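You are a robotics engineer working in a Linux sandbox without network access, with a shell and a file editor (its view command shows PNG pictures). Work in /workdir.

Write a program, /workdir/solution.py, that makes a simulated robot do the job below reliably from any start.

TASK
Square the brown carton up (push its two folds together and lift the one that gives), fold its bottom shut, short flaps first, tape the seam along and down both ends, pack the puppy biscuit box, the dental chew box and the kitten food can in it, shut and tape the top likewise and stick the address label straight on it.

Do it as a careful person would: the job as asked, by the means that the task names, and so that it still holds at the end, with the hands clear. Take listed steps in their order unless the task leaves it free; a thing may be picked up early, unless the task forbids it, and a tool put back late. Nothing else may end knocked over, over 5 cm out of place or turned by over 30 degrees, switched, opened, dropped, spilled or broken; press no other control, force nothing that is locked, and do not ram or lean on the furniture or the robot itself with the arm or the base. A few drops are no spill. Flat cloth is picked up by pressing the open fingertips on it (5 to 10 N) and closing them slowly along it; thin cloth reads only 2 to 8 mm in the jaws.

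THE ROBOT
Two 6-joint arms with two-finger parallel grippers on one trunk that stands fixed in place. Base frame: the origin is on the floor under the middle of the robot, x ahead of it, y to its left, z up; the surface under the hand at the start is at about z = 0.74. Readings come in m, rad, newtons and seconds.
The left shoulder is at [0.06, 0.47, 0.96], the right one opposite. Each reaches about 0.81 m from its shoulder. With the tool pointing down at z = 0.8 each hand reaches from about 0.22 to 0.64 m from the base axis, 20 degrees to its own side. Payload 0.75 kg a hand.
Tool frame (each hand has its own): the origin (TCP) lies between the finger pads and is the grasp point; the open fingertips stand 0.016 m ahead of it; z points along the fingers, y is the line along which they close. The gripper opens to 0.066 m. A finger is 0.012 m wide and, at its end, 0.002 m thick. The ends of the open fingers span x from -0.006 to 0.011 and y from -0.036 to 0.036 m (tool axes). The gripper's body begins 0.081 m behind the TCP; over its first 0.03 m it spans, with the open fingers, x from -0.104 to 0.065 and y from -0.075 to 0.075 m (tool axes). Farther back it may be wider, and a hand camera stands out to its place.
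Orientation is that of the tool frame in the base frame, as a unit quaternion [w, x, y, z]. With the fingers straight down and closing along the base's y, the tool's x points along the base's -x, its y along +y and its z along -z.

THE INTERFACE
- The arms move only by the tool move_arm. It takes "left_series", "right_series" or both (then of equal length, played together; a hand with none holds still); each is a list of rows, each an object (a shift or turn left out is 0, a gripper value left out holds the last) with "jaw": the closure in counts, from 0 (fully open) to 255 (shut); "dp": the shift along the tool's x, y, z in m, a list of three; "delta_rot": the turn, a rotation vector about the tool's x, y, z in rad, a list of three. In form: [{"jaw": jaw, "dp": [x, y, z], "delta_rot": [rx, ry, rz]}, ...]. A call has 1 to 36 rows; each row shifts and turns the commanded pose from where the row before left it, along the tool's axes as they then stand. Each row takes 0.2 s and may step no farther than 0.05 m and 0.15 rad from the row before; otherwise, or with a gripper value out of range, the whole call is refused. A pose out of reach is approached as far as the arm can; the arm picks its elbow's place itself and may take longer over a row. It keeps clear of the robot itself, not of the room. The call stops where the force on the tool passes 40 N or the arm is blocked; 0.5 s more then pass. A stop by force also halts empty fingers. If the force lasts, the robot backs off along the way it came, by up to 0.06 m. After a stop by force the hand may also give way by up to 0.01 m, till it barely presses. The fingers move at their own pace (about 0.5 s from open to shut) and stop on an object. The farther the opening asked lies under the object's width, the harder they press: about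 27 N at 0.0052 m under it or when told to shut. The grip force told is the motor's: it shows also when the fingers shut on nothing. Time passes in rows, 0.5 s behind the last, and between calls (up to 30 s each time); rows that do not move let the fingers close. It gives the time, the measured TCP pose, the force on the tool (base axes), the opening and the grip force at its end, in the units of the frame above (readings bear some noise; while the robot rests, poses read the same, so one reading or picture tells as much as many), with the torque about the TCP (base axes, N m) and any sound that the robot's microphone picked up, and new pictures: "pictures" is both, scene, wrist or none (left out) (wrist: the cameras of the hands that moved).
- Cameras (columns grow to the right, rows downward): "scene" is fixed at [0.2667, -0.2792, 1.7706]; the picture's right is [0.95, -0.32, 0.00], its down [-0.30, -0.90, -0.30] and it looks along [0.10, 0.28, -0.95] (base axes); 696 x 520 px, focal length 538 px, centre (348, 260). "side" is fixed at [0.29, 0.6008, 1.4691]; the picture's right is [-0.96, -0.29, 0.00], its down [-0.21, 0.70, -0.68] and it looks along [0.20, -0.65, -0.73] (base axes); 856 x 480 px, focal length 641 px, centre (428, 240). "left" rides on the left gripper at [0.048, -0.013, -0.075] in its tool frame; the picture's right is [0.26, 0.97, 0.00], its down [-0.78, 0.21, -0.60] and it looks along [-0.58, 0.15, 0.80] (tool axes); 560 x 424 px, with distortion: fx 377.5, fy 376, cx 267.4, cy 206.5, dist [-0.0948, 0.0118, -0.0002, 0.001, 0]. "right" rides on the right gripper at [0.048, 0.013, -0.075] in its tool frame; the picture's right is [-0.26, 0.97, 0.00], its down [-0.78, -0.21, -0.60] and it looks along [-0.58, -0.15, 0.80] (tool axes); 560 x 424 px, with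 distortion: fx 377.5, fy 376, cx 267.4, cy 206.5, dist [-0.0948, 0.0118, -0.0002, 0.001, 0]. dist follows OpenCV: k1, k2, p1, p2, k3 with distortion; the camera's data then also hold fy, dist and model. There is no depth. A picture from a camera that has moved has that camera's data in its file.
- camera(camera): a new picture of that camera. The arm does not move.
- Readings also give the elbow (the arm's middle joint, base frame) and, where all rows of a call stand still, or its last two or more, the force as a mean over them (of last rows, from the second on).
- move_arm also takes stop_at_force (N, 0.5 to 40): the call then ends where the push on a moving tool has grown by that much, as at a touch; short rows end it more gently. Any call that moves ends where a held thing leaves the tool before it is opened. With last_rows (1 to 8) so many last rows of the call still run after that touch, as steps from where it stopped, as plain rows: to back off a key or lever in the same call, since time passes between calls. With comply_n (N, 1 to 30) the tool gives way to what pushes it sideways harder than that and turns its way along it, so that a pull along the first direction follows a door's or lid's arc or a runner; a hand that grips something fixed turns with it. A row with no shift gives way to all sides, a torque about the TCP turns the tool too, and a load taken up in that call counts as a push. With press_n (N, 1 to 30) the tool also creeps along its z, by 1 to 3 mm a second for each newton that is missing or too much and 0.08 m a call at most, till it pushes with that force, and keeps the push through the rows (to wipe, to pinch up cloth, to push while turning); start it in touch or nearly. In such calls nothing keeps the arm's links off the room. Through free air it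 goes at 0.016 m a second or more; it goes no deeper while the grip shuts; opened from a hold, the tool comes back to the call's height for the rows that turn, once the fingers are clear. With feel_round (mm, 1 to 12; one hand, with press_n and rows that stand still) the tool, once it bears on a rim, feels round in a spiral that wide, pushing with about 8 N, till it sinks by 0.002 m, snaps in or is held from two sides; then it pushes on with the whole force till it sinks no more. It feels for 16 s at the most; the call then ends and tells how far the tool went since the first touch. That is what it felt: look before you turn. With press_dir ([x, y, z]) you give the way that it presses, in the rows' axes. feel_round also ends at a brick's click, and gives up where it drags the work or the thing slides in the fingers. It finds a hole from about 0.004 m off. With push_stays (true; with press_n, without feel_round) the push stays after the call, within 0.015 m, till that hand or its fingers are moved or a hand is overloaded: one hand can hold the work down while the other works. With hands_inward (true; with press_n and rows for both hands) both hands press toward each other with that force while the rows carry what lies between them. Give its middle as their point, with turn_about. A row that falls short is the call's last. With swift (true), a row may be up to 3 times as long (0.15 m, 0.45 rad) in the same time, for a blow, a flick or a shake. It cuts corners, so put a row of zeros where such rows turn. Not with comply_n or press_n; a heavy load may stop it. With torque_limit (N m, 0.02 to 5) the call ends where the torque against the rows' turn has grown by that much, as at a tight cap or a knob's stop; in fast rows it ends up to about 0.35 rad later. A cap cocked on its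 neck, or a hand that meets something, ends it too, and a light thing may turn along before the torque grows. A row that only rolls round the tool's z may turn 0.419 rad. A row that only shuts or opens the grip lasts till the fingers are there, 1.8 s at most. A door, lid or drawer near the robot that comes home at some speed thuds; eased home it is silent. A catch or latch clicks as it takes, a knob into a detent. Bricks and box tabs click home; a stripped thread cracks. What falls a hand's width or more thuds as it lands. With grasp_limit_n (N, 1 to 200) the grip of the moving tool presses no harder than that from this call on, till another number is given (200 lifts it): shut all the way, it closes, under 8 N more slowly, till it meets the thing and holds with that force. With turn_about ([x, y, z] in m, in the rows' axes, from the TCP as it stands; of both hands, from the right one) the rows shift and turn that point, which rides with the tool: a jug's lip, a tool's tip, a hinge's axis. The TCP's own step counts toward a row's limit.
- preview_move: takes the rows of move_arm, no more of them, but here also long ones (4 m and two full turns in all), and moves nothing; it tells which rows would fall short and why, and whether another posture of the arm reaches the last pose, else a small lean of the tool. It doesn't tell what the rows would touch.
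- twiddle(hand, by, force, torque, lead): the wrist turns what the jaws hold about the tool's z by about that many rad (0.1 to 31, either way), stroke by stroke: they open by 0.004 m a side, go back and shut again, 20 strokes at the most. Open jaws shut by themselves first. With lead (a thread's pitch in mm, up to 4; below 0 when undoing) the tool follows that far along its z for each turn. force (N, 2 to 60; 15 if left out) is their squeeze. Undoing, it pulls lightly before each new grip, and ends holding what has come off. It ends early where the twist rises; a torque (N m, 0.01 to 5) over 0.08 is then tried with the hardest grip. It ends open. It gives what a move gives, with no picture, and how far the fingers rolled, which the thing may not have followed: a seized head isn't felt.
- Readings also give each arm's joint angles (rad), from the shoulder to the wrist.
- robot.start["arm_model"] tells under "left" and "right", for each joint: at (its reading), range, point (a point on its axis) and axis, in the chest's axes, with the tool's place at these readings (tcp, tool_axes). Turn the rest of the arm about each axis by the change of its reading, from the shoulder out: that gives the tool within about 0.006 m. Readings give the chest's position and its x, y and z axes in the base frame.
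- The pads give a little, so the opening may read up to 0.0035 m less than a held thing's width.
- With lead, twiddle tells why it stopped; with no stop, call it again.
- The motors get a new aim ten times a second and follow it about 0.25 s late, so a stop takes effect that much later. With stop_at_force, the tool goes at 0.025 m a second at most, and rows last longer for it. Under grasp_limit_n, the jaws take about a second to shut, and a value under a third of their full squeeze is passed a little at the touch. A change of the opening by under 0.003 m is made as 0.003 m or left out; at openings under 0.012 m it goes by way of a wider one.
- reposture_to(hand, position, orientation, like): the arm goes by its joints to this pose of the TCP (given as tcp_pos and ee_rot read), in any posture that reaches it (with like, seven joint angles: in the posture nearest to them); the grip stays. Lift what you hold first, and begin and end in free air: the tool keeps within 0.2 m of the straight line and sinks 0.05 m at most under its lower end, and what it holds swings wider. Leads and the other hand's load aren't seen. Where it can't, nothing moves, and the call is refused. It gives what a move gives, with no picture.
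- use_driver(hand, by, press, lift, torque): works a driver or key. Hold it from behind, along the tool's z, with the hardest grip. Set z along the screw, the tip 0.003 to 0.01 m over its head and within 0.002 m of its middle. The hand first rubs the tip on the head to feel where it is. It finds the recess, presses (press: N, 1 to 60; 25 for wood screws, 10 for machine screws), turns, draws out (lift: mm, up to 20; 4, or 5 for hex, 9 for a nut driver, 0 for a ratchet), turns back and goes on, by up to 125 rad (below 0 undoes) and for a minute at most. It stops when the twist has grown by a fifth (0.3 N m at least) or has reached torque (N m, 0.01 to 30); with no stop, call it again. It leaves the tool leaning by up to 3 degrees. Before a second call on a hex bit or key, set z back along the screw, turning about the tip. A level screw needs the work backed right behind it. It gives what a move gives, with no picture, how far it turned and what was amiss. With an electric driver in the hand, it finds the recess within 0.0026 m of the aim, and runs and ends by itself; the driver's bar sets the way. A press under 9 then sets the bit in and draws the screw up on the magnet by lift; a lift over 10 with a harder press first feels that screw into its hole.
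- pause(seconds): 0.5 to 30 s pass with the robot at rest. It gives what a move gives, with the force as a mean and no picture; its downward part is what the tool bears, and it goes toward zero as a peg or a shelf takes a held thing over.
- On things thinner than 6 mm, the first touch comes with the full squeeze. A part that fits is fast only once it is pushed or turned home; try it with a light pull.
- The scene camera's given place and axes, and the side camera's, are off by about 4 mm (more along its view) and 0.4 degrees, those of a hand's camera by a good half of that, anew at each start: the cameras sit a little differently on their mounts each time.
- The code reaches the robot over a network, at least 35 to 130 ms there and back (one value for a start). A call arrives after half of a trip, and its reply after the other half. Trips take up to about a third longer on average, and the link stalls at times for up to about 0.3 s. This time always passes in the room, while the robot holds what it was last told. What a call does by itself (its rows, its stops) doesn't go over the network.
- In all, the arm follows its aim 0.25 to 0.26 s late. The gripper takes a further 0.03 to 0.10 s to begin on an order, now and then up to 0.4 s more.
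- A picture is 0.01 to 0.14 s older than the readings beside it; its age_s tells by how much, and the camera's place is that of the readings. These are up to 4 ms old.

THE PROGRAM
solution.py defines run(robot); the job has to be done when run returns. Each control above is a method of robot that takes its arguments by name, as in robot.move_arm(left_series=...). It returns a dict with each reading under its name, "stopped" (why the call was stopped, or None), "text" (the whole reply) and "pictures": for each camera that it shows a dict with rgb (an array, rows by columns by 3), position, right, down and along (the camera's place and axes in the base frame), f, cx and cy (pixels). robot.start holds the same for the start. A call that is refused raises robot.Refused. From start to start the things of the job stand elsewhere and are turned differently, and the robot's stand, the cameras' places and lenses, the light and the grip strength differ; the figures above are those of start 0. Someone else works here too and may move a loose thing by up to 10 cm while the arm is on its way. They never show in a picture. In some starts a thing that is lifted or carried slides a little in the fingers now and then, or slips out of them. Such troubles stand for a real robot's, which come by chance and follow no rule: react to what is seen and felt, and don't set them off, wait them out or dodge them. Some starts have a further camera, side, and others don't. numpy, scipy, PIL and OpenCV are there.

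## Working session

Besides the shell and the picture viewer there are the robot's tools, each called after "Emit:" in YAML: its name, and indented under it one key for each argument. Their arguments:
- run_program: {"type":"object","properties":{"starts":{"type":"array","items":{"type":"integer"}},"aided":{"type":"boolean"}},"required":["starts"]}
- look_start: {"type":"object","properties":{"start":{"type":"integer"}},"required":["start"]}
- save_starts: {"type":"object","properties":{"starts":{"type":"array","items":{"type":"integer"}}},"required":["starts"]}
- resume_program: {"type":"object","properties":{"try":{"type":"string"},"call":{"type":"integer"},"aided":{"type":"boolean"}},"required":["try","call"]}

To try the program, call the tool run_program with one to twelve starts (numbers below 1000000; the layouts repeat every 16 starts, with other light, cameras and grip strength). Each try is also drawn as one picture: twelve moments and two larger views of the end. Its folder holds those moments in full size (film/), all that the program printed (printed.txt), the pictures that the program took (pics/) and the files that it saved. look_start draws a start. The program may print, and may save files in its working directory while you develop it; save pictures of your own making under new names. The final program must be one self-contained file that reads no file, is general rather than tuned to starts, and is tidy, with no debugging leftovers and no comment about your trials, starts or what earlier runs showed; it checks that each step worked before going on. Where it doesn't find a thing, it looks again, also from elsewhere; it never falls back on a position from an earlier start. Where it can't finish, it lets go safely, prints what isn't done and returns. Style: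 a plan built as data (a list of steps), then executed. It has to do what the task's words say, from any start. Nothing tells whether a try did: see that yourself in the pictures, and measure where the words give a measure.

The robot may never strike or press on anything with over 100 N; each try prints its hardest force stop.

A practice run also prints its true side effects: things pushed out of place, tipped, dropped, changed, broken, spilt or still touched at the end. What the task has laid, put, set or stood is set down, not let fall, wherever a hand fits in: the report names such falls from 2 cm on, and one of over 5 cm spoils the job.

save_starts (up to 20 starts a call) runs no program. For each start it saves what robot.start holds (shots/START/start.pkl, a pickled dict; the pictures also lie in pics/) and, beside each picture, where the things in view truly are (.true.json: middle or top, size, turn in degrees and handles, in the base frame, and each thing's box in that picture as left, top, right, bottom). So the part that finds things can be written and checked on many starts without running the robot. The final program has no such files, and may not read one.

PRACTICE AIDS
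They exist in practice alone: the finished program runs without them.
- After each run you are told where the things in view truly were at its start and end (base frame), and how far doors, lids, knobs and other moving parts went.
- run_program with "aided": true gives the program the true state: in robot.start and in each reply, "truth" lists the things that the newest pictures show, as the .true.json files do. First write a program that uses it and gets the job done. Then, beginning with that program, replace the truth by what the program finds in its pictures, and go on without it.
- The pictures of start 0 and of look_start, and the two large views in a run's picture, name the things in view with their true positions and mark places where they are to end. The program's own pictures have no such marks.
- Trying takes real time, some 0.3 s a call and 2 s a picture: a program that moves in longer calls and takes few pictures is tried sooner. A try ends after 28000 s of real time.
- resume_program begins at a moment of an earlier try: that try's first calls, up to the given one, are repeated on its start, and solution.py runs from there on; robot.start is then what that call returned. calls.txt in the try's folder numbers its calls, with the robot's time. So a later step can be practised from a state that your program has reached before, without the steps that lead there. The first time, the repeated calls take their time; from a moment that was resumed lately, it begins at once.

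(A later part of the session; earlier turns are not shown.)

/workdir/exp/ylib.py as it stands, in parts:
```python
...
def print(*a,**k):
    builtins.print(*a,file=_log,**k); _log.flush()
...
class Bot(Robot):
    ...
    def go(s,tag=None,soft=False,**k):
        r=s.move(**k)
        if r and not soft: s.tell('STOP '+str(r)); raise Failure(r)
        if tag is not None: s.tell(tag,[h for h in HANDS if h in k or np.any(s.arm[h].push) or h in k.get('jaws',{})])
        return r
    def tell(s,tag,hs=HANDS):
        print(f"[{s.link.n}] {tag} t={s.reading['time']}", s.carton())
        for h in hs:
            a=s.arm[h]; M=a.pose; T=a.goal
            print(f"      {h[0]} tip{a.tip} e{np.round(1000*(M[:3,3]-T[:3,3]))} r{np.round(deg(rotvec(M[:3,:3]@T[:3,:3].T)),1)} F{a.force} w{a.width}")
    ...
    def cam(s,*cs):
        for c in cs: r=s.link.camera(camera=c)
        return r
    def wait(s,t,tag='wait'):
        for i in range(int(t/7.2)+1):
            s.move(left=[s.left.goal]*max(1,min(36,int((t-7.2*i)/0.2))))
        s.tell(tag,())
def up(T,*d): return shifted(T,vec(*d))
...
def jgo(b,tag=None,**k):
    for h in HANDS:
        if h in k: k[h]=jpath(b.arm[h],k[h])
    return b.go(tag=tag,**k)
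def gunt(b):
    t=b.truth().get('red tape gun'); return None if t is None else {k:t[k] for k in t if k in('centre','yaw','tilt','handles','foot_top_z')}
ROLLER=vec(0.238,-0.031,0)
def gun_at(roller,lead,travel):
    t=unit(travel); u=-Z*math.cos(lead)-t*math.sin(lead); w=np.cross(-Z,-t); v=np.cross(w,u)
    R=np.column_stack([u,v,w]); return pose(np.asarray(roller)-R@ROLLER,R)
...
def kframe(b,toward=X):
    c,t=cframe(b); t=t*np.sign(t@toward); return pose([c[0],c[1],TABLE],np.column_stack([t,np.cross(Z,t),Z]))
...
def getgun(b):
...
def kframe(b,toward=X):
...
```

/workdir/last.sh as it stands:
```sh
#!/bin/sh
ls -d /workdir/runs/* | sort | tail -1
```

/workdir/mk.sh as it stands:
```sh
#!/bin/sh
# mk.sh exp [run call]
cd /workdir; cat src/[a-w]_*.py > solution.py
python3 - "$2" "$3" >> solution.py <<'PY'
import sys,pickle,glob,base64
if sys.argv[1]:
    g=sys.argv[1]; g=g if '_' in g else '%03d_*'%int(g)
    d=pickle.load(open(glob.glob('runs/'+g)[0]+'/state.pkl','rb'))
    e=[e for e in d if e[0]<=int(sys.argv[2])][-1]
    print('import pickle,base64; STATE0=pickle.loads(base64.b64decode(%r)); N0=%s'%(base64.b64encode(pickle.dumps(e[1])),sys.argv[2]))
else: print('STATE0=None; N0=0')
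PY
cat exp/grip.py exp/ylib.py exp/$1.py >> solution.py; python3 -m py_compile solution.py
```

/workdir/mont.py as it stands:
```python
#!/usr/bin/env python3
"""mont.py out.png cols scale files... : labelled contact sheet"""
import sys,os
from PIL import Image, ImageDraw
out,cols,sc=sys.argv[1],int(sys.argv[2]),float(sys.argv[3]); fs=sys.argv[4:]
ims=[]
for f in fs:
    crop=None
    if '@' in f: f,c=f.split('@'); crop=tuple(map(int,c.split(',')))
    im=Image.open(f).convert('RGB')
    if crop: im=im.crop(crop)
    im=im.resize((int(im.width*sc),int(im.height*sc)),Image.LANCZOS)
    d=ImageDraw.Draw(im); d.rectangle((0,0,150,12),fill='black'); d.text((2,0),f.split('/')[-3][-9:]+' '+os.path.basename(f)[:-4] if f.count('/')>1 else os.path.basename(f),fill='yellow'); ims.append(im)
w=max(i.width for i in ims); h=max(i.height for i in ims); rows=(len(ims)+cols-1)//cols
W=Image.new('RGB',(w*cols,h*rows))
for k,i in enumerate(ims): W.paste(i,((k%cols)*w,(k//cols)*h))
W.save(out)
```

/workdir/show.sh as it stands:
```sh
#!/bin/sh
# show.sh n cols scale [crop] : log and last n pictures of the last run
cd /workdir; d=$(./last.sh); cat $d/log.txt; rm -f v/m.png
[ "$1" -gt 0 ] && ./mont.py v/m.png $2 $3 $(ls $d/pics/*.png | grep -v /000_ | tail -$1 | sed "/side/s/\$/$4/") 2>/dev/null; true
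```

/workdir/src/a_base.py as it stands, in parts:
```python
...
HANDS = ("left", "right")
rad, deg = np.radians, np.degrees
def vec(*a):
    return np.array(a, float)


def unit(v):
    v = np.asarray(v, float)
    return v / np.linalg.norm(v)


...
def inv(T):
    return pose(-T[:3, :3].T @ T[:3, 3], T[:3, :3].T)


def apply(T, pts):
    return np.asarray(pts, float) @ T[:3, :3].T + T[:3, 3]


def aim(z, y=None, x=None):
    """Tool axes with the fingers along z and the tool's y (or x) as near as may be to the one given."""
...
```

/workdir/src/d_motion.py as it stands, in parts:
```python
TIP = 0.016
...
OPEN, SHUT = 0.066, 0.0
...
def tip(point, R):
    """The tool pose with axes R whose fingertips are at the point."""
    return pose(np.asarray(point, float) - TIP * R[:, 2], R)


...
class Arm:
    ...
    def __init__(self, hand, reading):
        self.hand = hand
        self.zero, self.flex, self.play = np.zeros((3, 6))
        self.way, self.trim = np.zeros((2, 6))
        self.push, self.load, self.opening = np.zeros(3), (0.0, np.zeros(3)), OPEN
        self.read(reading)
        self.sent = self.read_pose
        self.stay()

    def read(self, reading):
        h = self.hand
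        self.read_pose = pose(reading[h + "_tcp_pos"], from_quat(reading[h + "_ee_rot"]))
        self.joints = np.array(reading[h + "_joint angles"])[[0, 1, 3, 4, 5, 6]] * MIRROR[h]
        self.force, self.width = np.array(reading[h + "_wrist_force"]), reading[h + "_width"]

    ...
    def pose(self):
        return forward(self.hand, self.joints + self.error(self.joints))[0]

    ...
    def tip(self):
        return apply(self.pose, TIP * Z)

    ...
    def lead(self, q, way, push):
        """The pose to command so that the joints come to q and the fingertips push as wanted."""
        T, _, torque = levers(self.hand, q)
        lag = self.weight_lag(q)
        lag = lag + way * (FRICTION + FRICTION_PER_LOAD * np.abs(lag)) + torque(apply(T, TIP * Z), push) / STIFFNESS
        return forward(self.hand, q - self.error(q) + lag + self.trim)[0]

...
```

View /workdir/v/m.png

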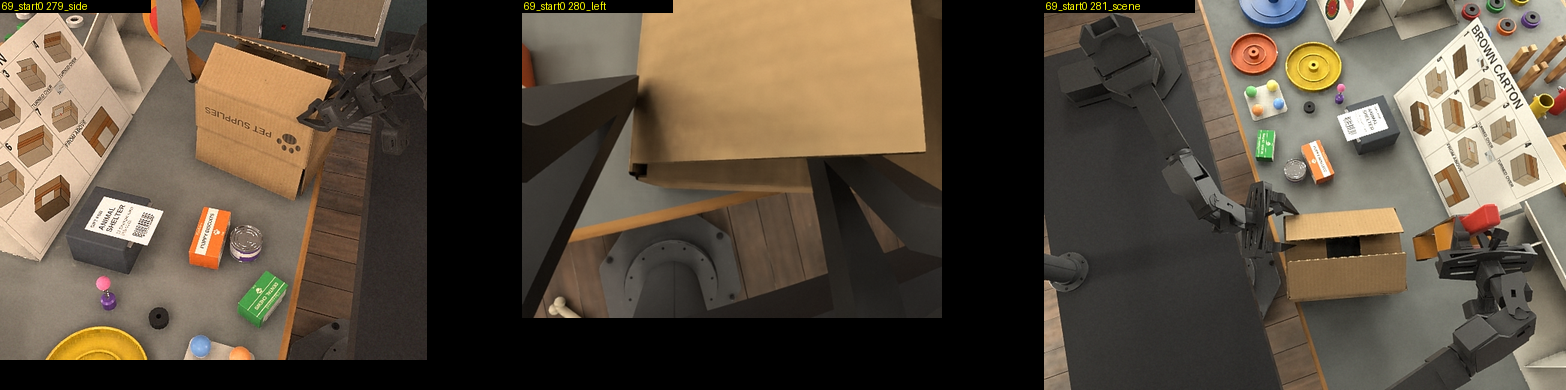

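```bash
cd /workdir; cat > exp/e53.py <<'E'
def main(b):
    K=kframe(b); print(K)
    def at(s,a,r=0.062,out=0.0,x=0.0):
        t=rad(50); d=unit(vec(0.5 if s>0 else 0,-s,0)); R=aim(-Z*math.cos(t)+d*math.sin(t),x=-Z)
        a=rad(a); d=Z*math.cos(a)-s*Y*math.sin(a); m=Z*math.sin(a)+s*Y*math.cos(a)
        return K@tip(vec(x,s*0.087,0.187)+r*d+m*(0.004+out),R)
    def push(a,F): return {h:-F*K[:3,:3]@(Z*math.sin(rad(a))+s*Y*math.cos(rad(a))) for h,s in zip(HANDS,(1,-1))}
    b.go(left=up(b.left.goal,0,0.04,0.03))
    jgo(b,'',right=at(-1,35,out=0.03),left=at(1,35,out=0.03))
    for a,f in ((40,0),(55,2),(70,4),(82,5),(90,7)): b.go(f'a{a}',right=at(-1,a),left=at(1,a),speed=0.006,push=push(a,f))
    b.wait(8)
    b.go(left=[at(1,a) for a in (75,60,45,30)],push={'left':0*Z,'right':-12*Z},speed=0.008); b.tell('left off')
    K=kframe(b); print(K)
    def hold(z,y=0.0,x=-0.09): return K@tip([x,y,z],aim(X-Z,x=Z))
    b.go(left=up(b.left.goal,0,0.02,0.06))
    jgo(b,'over',left=hold(0.29,0.012),jaws={'left':0.066})
    b.go('on',left=hold(0.24,0.012),speed=0.008)
    for z,f in ((0.225,2),(0.21,5),(0.192,7),(0.192,20)): b.go(f'{z}',left=hold(z,0.012*(z-0.192)/0.048+0.003),push={'left':-f*Z},speed=0.004)
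    b.go('right off',right=up(b.right.goal,0,-0.01,0.03),push={'right':0*Z},speed=0.008); b.go(right=up(b.right.goal,0,-0.2,0.08))
    b.cam('left','scene')
    g=getgun(b); print(b.right.pose)
E
./mk.sh e53 67 194; grep -n "^19[3-7]" runs/067_start0/calls.txt
```

```text
193:193 473.1 s move_arm
194:194 474.7 s move_arm
195:195 477.1 s move_arm
196:196 477.2 s camera
197:197 484.1 s move_arm
```

Emit:
resume_program:
  try: "runs/067_start0"
  call: 195
  aided: true

```text
start 0: the program ran to its end; ended at 556 s after 36 calls; force stops 0; side effects: wj carton back bottom is still touched; wj carton front bottom is still touched; wj gun is still touched; picture: runs/070_start0/film.png
truly, at the start (base frame, m): brown carton middle [0.46, -0.113, 0.742], turned -90.0 degrees; puppy biscuit box middle [0.445, 0.137, 0.759], turned -86.0 degrees; brown carton inside top [0.415, -0.113, 0.828], turned -90.0 degrees; dental chew box middle [0.316, 0.192, 0.756], turned 68.0 degrees; kitten food can middle [0.369, 0.095, 0.759], turned -88.0 degrees; address label middle [0.575, 0.147, 0.815], turned -90.0 degrees; brown carton left bottom flap middle [0.37, -0.077, 0.749], turned to 0.0 degrees (shut 90.0, open 0.0); brown carton front bottom flap middle [0.366, -0.113, 0.742], turned to 0.0 degrees (shut 90.0, open 0.0); brown carton left wall middle [0.46, -0.077, 0.749], turned to 2.0 degrees (shut 90.0, open 0.0); orange ball middle [0.327, 0.301, 0.762], turned -90.0 degrees; brown carton back bottom flap middle [0.366, -0.282, 0.752], turned to 0.0 degrees (shut 90.0, open 0.0); blue ball middle [0.389, 0.301, 0.762], turned -90.0 degrees; brown carton back wall middle [0.46, -0.282, 0.752], turned to 178.0 degrees (shut 90.0, open 0.0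); brown carton left top flap middle [0.55, -0.077, 0.749], turned to 0.0 degrees (shut 90.0, open 0.0); brown carton front top flap middle [0.554, -0.113, 0.742], turned to 0.0 degrees (shut 90.0, open 0.0); thumb nut middle [0.47, 0.27, 0.747], turned -90.0 degrees
truly, at the end (base frame, m): brown carton middle [0.365, -0.218, 0.876], turned -23.0 degrees; puppy biscuit box middle [0.434, 0.099, 0.759], turned -87.0 degrees; brown carton inside top [0.399, -0.138, 0.921], turned -23.0 degrees; dental chew box middle [0.316, 0.192, 0.756], turned 68.0 degrees; kitten food can middle [0.369, 0.095, 0.759], turned -88.0 degrees; address label middle [0.575, 0.147, 0.815], turned -90.0 degrees; brown carton left bottom flap middle [0.326, -0.108, 0.923], turned to 90.0 degrees (shut 90.0, open 0.0); brown carton left wall middle [0.286, -0.091, 0.876], turned to 89.9 degrees (shut 90.0, open 0.0); red tape gun middle [0.547, -0.371, 0.959], turned 90.0 degrees; brown carton back bottom flap middle [0.416, -0.098, 0.927], turned to 90.3 degrees (shut 90.0, open 0.0); brown carton front bottom flap middle [0.382, -0.178, 0.927], turned to 90.3 degrees (shut 90.0, open 0.0); brown carton back wall middle [0.432, -0.058, 0.876], turned to 90.1 degrees (shut 90.0, open 0.0); brown carton left top flap middle [0.286, -0.091, 0.786], turned to -0.0 degrees (shut 90.0, open 0.0); brown carton right bottom flap middle [0.471, -0.168, 0.923], turned to 90.0 degrees (shut 90.0, open 0.0); brown carton back top flap middle [0.433, -0.057, 0.783], turned to -1.6 degrees (shut 90.0, open 0.0); brown carton front top flap middle [0.366, -0.216, 0.783], turned to 2.8 degrees (shut 90.0, open 0.0)
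truly, parts that move: brown carton left bottom flap turns from 90 (shut) to 0 (open) degrees: 0 at the start, 0 to 90 on the way, 90 at the end; brown carton front bottom flap turns from 90 (shut) to 0 (open) degrees: 0 at the start, -0.4 to 90.3 on the way, 90.3 at the end; brown carton left wall turns from 90 (shut) to 0 (open) degrees: 2 at the start, 2 to 89.9 on the way, 89.9 at the end; brown carton back bottom flap turns from 90 (shut) to 0 (open) degrees: 0 at the start, 0 to 90.3 on the way, 90.3 at the end; brown carton back wall turns from 90 (shut) to 0 (open) degrees: 178 at the start, 90.1 to 178 on the way, 90.1 at the end; brown carton left top flap turns from 90 (shut) to 0 (open) degrees: 0 at the start, 0 to 0 on the way, -0 at the end; brown carton front top flap turns from 90 (shut) to 0 (open) degrees: 0 at the start, 0 to 11.7 on the way, 2.8 at the end; brown carton right bottom flap turns from 90 (shut) to 0 (open) degrees: 87.3 at the start, 87.3 to 90 on the way, 90 at the end
```

```bash
cd /workdir; ./show.sh 3 3 0.75 @150,0,720,480 | grep -v "^      r"
```

```text
[[ 0.921  0.391  0.     0.401]
 [-0.391  0.921  0.    -0.135]
 [ 0.    -0.     1.     0.74 ]
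 [ 0.     0.     0.     1.   ]]
[197]  t=482.6 C[0.367, -0.215, 0.876] yaw-23.0 tilt90 bbf=40.1 bw=90.1 fbf=51.7 lbf=87.5 lw=89.9 rbf=87.4 
      l tip[ 0.431 -0.061  0.998] e[-1.  1.  1.] r[-0.3 -0.  -0.4] F[-4.1  4.3 -0.4] w0.0
[198] a40 t=484.5 C[0.367, -0.215, 0.876] yaw-23.0 tilt90 bbf=40.1 bw=90.1 fbf=51.7 lbf=87.5 lw=89.9 rbf=87.4 
      l tip[ 0.42  -0.089  0.977] e[-0.  0. -0.] r[ 0.1  0.1 -0. ] F[-3.4  5.2  0.5] w0.0
[199] a55 t=485.7 C[0.367, -0.216, 0.876] yaw-23.0 tilt90 bbf=55.4 bw=90.1 fbf=54.3 lbf=87.7 lw=89.9 rbf=87.7 
      l tip[ 0.415 -0.1    0.965] e[-1. -0. -1.] r[ 0.  -0.1  0.2] F[-2.2  3.9  0.7] w0.0
[200] a70 t=486.9 C[0.367, -0.216, 0.876] yaw-23.0 tilt90 bbf=72.2 bw=90.1 fbf=72.4 lbf=88.7 lw=89.9 rbf=88.7 
      l tip[ 0.413 -0.107  0.953] e[ 0. -0.  1.] r[-0.1  0.2  0.2] F[-0.1  2.2  3.7] w0.0
[201] a82 t=488.2 C[0.367, -0.215, 0.876] yaw-23.0 tilt90 bbf=90.0 bw=90.1 fbf=87.1 lbf=89.7 lw=89.9 rbf=89.7 
      l tip[ 0.405 -0.113  0.936] e[-6. -2. -4.] r[ 0.3  0.6 -0.5] F[ 0.6 -0.5  5.7] w0.0
[202] a90 t=489.2 C[0.367, -0.215, 0.876] yaw-23.0 tilt90 bbf=90.3 bw=90.1 fbf=90.3 lbf=90.0 lw=89.9 rbf=90.0 
      l tip[ 0.405 -0.115  0.934] e[-6. -3.  3.] r[-0.5  0.3 -0.5] F[ 1.5 -1.2 11.5] w0.0
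[204] wait t=498.3 C[0.367, -0.215, 0.876] yaw-23.0 tilt90 bbf=90.3 bw=90.1 fbf=90.3 lbf=90.0 lw=89.9 rbf=90.0 
[205] left off t=501.3 C[0.367, -0.215, 0.876] yaw-23.0 tilt90 bbf=53.3 bw=90.1 fbf=90.3 lbf=90.0 lw=89.9 rbf=90.0 
      l tip[ 0.423 -0.08   0.986] e[-1.  0.  3.] r[-0.4  0.1  0.1] F[ 3.8 -4.7 -0.1] w0.0
[[ 0.921  0.391  0.     0.401]
 [-0.391  0.921  0.    -0.135]
 [ 0.    -0.     1.     0.74 ]
 [ 0.     0.     0.     1.   ]]
[209] over t=513.9 C[0.367, -0.215, 0.876] yaw-23.0 tilt90 bbf=53.3 bw=90.1 fbf=90.3 lbf=90.0 lw=89.9 rbf=90.0 
      l tip[ 0.322 -0.089  1.031] e[-1. -0.  1.] r[-0.3  0.  -0. ] F[-0.3  0.8 -0.4] w0.066
[210] on t=516.0 C[0.367, -0.215, 0.876] yaw-23.0 tilt90 bbf=53.3 bw=90.1 fbf=90.3 lbf=90.0 lw=89.9 rbf=90.0 
      l tip[ 0.322 -0.088  0.981] e[-1.  1.  1.] r[-0. -0.  0.] F[ 0.1 -0.8  1.5] w0.066
[211] 0.225 t=517.4 C[0.367, -0.215, 0.876] yaw-23.0 tilt90 bbf=53.4 bw=90.1 fbf=90.3 lbf=90.0 lw=89.9 rbf=90.0 
      l tip[ 0.321 -0.088  0.961] e[-2.  1. -4.] r[ 0.4  0.4 -0.2] F[0.5 0.  2. ] w0.066
[212] 0.21 t=518.8 C[0.367, -0.216, 0.876] yaw-23.0 tilt90 bbf=71.2 bw=90.1 fbf=90.3 lbf=90.0 lw=89.9 rbf=90.0 
      l tip[ 0.322 -0.089  0.943] e[ 1.  4. -7.] r[1.  0.3 0.1] F[0.6 1.4 4.5] w0.066
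[213] 0.192 t=520.5 C[0.366, -0.218, 0.876] yaw-23.0 tilt90 bbf=90.3 btf=-1.6 bw=90.1 fbf=90.3 ftf=2.8 lbf=90.0 lw=89.9 rbf=90.0 
      l tip[ 0.321 -0.092  0.929] e[ 1.  4. -3.] r[ 0.7 -0.1  0.2] F[0.6 0.7 9. ] w0.066
[214] 0.192 t=521.9 C[0.365, -0.218, 0.876] yaw-23.0 tilt90 bbf=90.3 btf=-1.7 bw=90.1 fbf=90.3 ftf=2.9 lbf=90.0 lw=89.9 rbf=90.0 
      l tip[ 0.321 -0.092  0.928] e[ 2.  4. -4.] r[ 0.8 -0.2  0.2] F[ 0.8 -2.2 22.2] w0.066
[215] right off t=523.3 C[0.365, -0.218, 0.876] yaw-23.0 tilt90 bbf=90.3 btf=-1.7 bw=90.1 fbf=90.3 ftf=2.9 lbf=90.0 lw=89.9 rbf=90.0 
      l tip[ 0.321 -0.092  0.928] e[ 2.  4. -4.] r[ 0.8 -0.3  0.2] F[ 1.3 -0.1 24.6] w0.066
[225] wait t=541.1 C[0.365, -0.218, 0.876] yaw-23.0 tilt90 bbf=90.3 btf=-1.6 bw=90.1 fbf=90.3 ftf=2.8 lbf=90.0 lw=89.9 rbf=90.0 
[226] lift t=544.3 C[0.365, -0.218, 0.876] yaw-23.0 tilt90 bbf=90.3 btf=-1.6 bw=90.1 fbf=90.3 ftf=2.8 lbf=90.0 lw=89.9 rbf=90.0 
      l tip[ 0.321 -0.092  0.929] e[ 2.  4. -3.] r[ 0.7 -0.4  0.2] F[ 1.8 -1.  24.6] w0.066
[227] wait t=545.9 C[0.365, -0.218, 0.876] yaw-23.0 tilt90 bbf=90.3 btf=-1.6 bw=90.1 fbf=90.3 ftf=2.8 lbf=90.0 lw=89.9 rbf=90.0 
[228] turn t=553.8 C[0.365, -0.218, 0.876] yaw-23.0 tilt90 bbf=90.3 btf=-1.6 bw=90.1 fbf=90.3 ftf=2.8 lbf=90.0 lw=89.9 rbf=90.0 
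      l tip[ 0.321 -0.092  0.93 ] e[ 2.  4. -2.] r[ 0.7 -0.5  0.2] F[ 1.3 -0.4 24.3] w0.066
[229] wait t=555.4 C[0.365, -0.218, 0.876] yaw-23.0 tilt90 bbf=90.3 btf=-1.6 bw=90.1 fbf=90.3 ftf=2.8 lbf=90.0 lw=89.9 rbf=90.0 
{'centre': [0.547, -0.371, 0.959], 'yaw': 90.0, 'tilt': 109, 'foot_top_z': [0.805, 1.114], 'handles': [[0.529, -0.401, 1.048]]}
[[-0.012  1.    -0.004  0.53 ]
 [ 0.262  0.007  0.965 -0.373]
 [ 0.965  0.011 -0.262  1.007]
 [ 0.     0.     0.     1.   ]]
```

View /workdir/v/m.png

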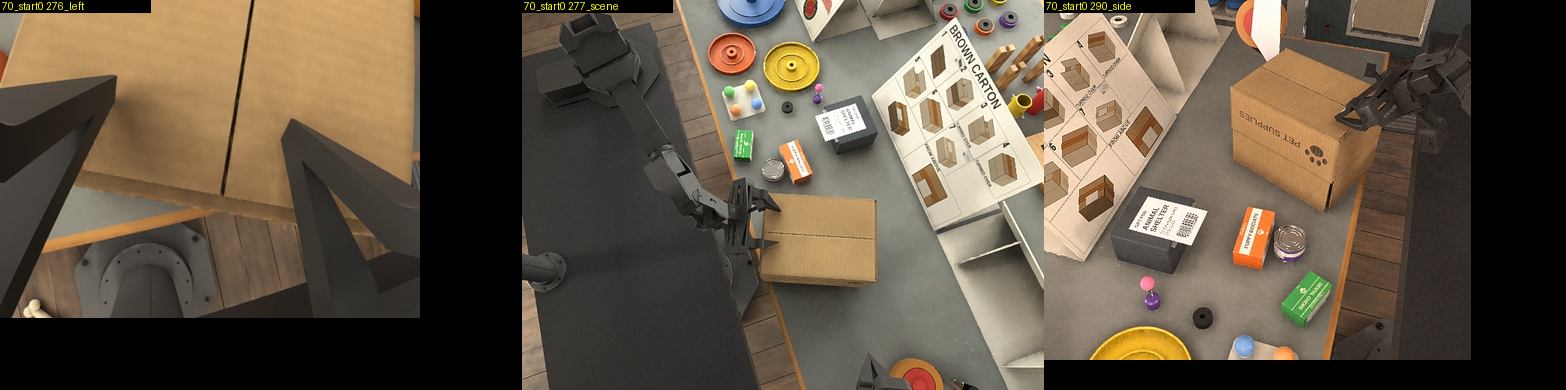

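```bash
cd /workdir; tail -1 runs/070_start0/calls.txt; python3 - <<'E'
s=open('src/d_motion.py').read()
s=s.replace("torque(apply(T, TIP * Z), push)","torque(apply(T, self.touch), push)")
s=s.replace("self.push, self.load, self.opening = np.zeros(3), (0.0, np.zeros(3)), OPEN","self.push, self.touch, self.load, self.opening = np.zeros(3), TIP * Z, (0.0, np.zeros(3)), OPEN")
open('src/d_motion.py','w').write(s)
E
cat > exp/e54.py <<'E'
def main(b):
    K=kframe(b); print(K); t=-K[:3,0]; R=K[:3,:3]
    u=unit([0,0.326,-0.945]); G=pose([0.529,-0.401,1.048],np.column_stack([u,X,np.cross(u,X)]))
    H=inv(G)@b.right.pose; b.mem['H']=H; b.mem['K']=K; b.right.touch=apply(inv(H),ROLLER); b.right.load=(0.45,apply(inv(H),[0.12,0.02,0]))
    g=lambda x,z,l: gun_at(apply(K,[x,0,z]),rad(l),t)@H
    def go(tag,x,z,l,f,speed=0.004):
        b.go(tag,right=g(x,z,l),push={'right':R@vec(*f)},speed=speed,turn=0.04); print('       ',gunt(b),b.reading['right_moment'])
    b.go(right=g(0.175,0.14,-8),speed=0.012,turn=0.06); b.cam('side')
    go('touch',0.1365,0.14,-8,(0,0,0)); go('press',0.1365,0.14,-8,(-4,0,0)); b.cam('side')
    go('up',0.1365,0.186,-8,(-4,0,0)); b.cam('side')
    go('corner',0.133,0.198,-4,(-3,0,-3)); go('top',0.122,0.2015,0,(0,0,-8))
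    go('along',0.06,0.2015,0,(0,0,-10)); b.cam('side')
    go('along',-0.04,0.2015,0,(0,0,-10)); b.cam('side','scene')
E
./mk.sh e54 70 230
```

```text
231 555.5 s camera
```

Emit:
resume_program:
  try: "runs/070_start0"
  call: 231
  aided: true

```text
start 0: the program ran to its end; ended at 581 s after 15 calls; force stops 0; side effects: wj carton back bottom is still touched; wj carton front bottom is still touched; wj gun is still touched; picture: runs/071_start0/film.png
truly, at the start (base frame, m): brown carton middle [0.46, -0.113, 0.742], turned -90.0 degrees; puppy biscuit box middle [0.445, 0.137, 0.759], turned -86.0 degrees; brown carton inside top [0.415, -0.113, 0.828], turned -90.0 degrees; dental chew box middle [0.316, 0.192, 0.756], turned 68.0 degrees; kitten food can middle [0.369, 0.095, 0.759], turned -88.0 degrees; address label middle [0.575, 0.147, 0.815], turned -90.0 degrees; brown carton left bottom flap middle [0.37, -0.077, 0.749], turned to 0.0 degrees (shut 90.0, open 0.0); brown carton front bottom flap middle [0.366, -0.113, 0.742], turned to 0.0 degrees (shut 90.0, open 0.0); brown carton left wall middle [0.46, -0.077, 0.749], turned to 2.0 degrees (shut 90.0, open 0.0); orange ball middle [0.327, 0.301, 0.762], turned -90.0 degrees; brown carton back bottom flap middle [0.366, -0.282, 0.752], turned to 0.0 degrees (shut 90.0, open 0.0); blue ball middle [0.389, 0.301, 0.762], turned -90.0 degrees; brown carton back wall middle [0.46, -0.282, 0.752], turned to 178.0 degrees (shut 90.0, open 0.0); brown carton left top flap middle [0.55, -0.077, 0.749], turned to 0.0 degrees (shut 90.0, open 0.0); brown carton front top flap middle [0.554, -0.113, 0.742], turned to 0.0 degrees (shut 90.0, open 0.0); thumb nut middle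 [0.47, 0.27, 0.747], turned -90.0 degrees
truly, at the end (base frame, m): brown carton middle [0.365, -0.218, 0.876], turned -22.0 degrees; puppy biscuit box middle [0.434, 0.099, 0.759], turned -87.0 degrees; brown carton inside top [0.399, -0.138, 0.921], turned -22.0 degrees; dental chew box middle [0.316, 0.192, 0.756], turned 68.0 degrees; kitten food can middle [0.369, 0.095, 0.759], turned -88.0 degrees; address label middle [0.575, 0.147, 0.815], turned -90.0 degrees; brown carton left bottom flap middle [0.326, -0.108, 0.923], turned to 90.1 degrees (shut 90.0, open 0.0); brown carton left wall middle [0.286, -0.091, 0.876], turned to 89.9 degrees (shut 90.0, open 0.0); red tape gun middle [0.409, -0.151, 1.083], turned -101.0 degrees; brown carton back bottom flap middle [0.415, -0.098, 0.927], turned to 90.3 degrees (shut 90.0, open 0.0); brown carton front bottom flap middle [0.382, -0.178, 0.927], turned to 90.3 degrees (shut 90.0, open 0.0); brown carton back wall middle [0.432, -0.058, 0.876], turned to 90.1 degrees (shut 90.0, open 0.0); brown carton left top flap middle [0.286, -0.091, 0.786], turned to -0.0 degrees (shut 90.0, open 0.0); brown carton right bottom flap middle [0.471, -0.168, 0.923], turned to 90.1 degrees (shut 90.0, open 0.0); brown carton back top flap middle [0.433, -0.057, 0.783], turned to -1.6 degrees (shut 90.0, open 0.0); brown carton front top flap middle [0.366, -0.216, 0.783], turned to 2.8 degrees (shut 90.0, open 0.0)
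truly, parts that move: brown carton left bottom flap turns from 90 (shut) to 0 (open) degrees: 0 at the start, 0 to 90.1 on the way, 90.1 at the end; brown carton front bottom flap turns from 90 (shut) to 0 (open) degrees: 0 at the start, 0 to 90.3 on the way, 90.3 at the end; brown carton left wall turns from 90 (shut) to 0 (open) degrees: 2 at the start, 2 to 89.9 on the way, 89.9 at the end; brown carton back bottom flap turns from 90 (shut) to 0 (open) degrees: 0 at the start, 0 to 90.3 on the way, 90.3 at the end; brown carton back wall turns from 90 (shut) to 0 (open) degrees: 178 at the start, 90.1 to 178 on the way, 90.1 at the end; brown carton left top flap turns from 90 (shut) to 0 (open) degrees: 0 at the start, 0 to 0 on the way, -0 at the end; brown carton front top flap turns from 90 (shut) to 0 (open) degrees: 0 at the start, 0 to 2.9 on the way, 2.8 at the end; brown carton right bottom flap turns from 90 (shut) to 0 (open) degrees: 87.4 at the start, 87.4 to 90.1 on the way, 90.1 at the end
```

```bash
cd /workdir; ./show.sh 6 3 1.2 @340,0,720,300 | grep -v "^      l"
```

```text
[[ 0.921  0.391  0.     0.399]
 [-0.391  0.921  0.    -0.138]
 [ 0.    -0.     1.     0.74 ]
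 [ 0.     0.     0.     1.   ]]
[234] touch t=563.1 C[0.365, -0.218, 0.876] yaw-23.0 tilt90 bbf=90.3 btf=-1.6 bw=90.1 fbf=90.3 lbf=90.0 lw=89.9 rbf=90.0 rw=89.9 
      r tip[ 0.585 -0.191  1.062] e[-2. -3.  7.] r[ 0.1 -0.7  0.1] F[ 6.7  0.4 -3.9] w0.0218
        {'centre': [0.589, -0.221, 1.022], 'yaw': 155.0, 'tilt': 90, 'foot_top_z': [0.862, 1.182], 'handles': [[0.584, -0.22, 1.117]]} [0.02, 0.04, -0.03]
[235] press t=563.9 C[0.365, -0.218, 0.876] yaw-23.0 tilt90 bbf=90.3 btf=-1.6 bw=90.1 fbf=90.3 lbf=90.0 lw=89.9 rbf=90.0 rw=89.9 
      r tip[ 0.582 -0.187  1.062] e[-5.  1.  7.] r[ 0.3 -0.3  0.3] F[ 9.2  1.1 -3.5] w0.0218
        {'centre': [0.585, -0.217, 1.022], 'yaw': 156.0, 'tilt': 90, 'foot_top_z': [0.862, 1.182], 'handles': [[0.58, -0.215, 1.117]]} [-0.18, -0.39, 0.07]
[237] up t=567.1 C[0.365, -0.218, 0.876] yaw-23.0 tilt90 bbf=90.3 btf=-1.6 bw=90.1 fbf=90.3 ftf=2.8 lbf=90.0 lw=89.9 rbf=90.0 
      r tip[ 0.575 -0.177  1.114] e[-11.  11.  13.] r[1.2 0.5 1.1] F[-6.1 -1.4 -5.8] w0.0218
        {'centre': [0.579, -0.207, 1.073], 'yaw': 152.0, 'tilt': 91, 'foot_top_z': [0.912, 1.233], 'handles': [[0.574, -0.206, 1.168]]} [0.1, -0.03, -0.02]
[239] corner t=569.1 C[0.365, -0.218, 0.876] yaw-23.0 tilt90 bbf=90.3 btf=-1.6 bw=90.1 fbf=90.3 ftf=2.8 lbf=90.0 lw=89.9 rbf=90.0 
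      r tip[ 0.564 -0.177  1.115] e[-8.  6. -1.] r[0.1 1.3 1. ] F[ 6.7  1.2 -3.1] w0.0218
        {'centre': [0.57, -0.207, 1.076], 'yaw': 159.0, 'tilt': 90, 'foot_top_z': [0.919, 1.233], 'handles': [[0.559, -0.203, 1.171]]} [0.08, 0.14, 0.04]
[240] top t=571.1 C[0.365, -0.218, 0.876] yaw-23.0 tilt90 bbf=90.3 btf=-1.6 bw=90.1 fbf=90.3 ftf=2.8 lbf=90.0 lw=89.9 rbf=90.0 
      r tip[ 0.55  -0.179  1.114] e[ 0. -5. -8.] r[-1.1  0.4  0.3] F[ 6.2  0.8 -1.8] w0.0218
        {'centre': [0.559, -0.211, 1.076], 'yaw': -45.0, 'tilt': 89, 'foot_top_z': [0.921, 1.232], 'handles': [[0.541, -0.203, 1.169]]} [0.11, 0.06, 0.03]
   TXT 241 heard: rip
[241] along t=575.0 C[0.365, -0.218, 0.876] yaw-23.0 tilt90 bbf=90.3 btf=-1.6 bw=90.1 fbf=90.3 ftf=2.8 lbf=90.1 lw=89.9 rbf=90.1 
      r tip[ 0.494 -0.158  1.122] e[ 0. -9. -0.] r[-0.9 -0.6 -0.1] F[3.1 0.7 0.5] w0.0221
        {'centre': [0.502, -0.192, 1.084], 'yaw': -82.0, 'tilt': 86, 'foot_top_z': [0.927, 1.242], 'handles': [[0.485, -0.179, 1.177]]} [0.08, 0.02, -0.06]
   TXT 243 heard: snap
[243] along t=580.7 C[0.365, -0.218, 0.876] yaw-22.0 tilt90 bbf=90.3 btf=-1.6 bw=90.1 fbf=90.3 ftf=2.8 lbf=90.1 lw=89.9 rbf=90.1 
      r tip[ 0.401 -0.116  1.121] e[-0. -6. -2.] r[-0.6 -0.4  0.2] F[3.2 0.6 3.9] w0.0218
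        {'centre': [0.408, -0.151, 1.083], 'yaw': -101.0, 'tilt': 85, 'foot_top_z': [0.927, 1.24], 'handles': [[0.394, -0.136, 1.176]]} [0.02, 0.16, 0.04]
```

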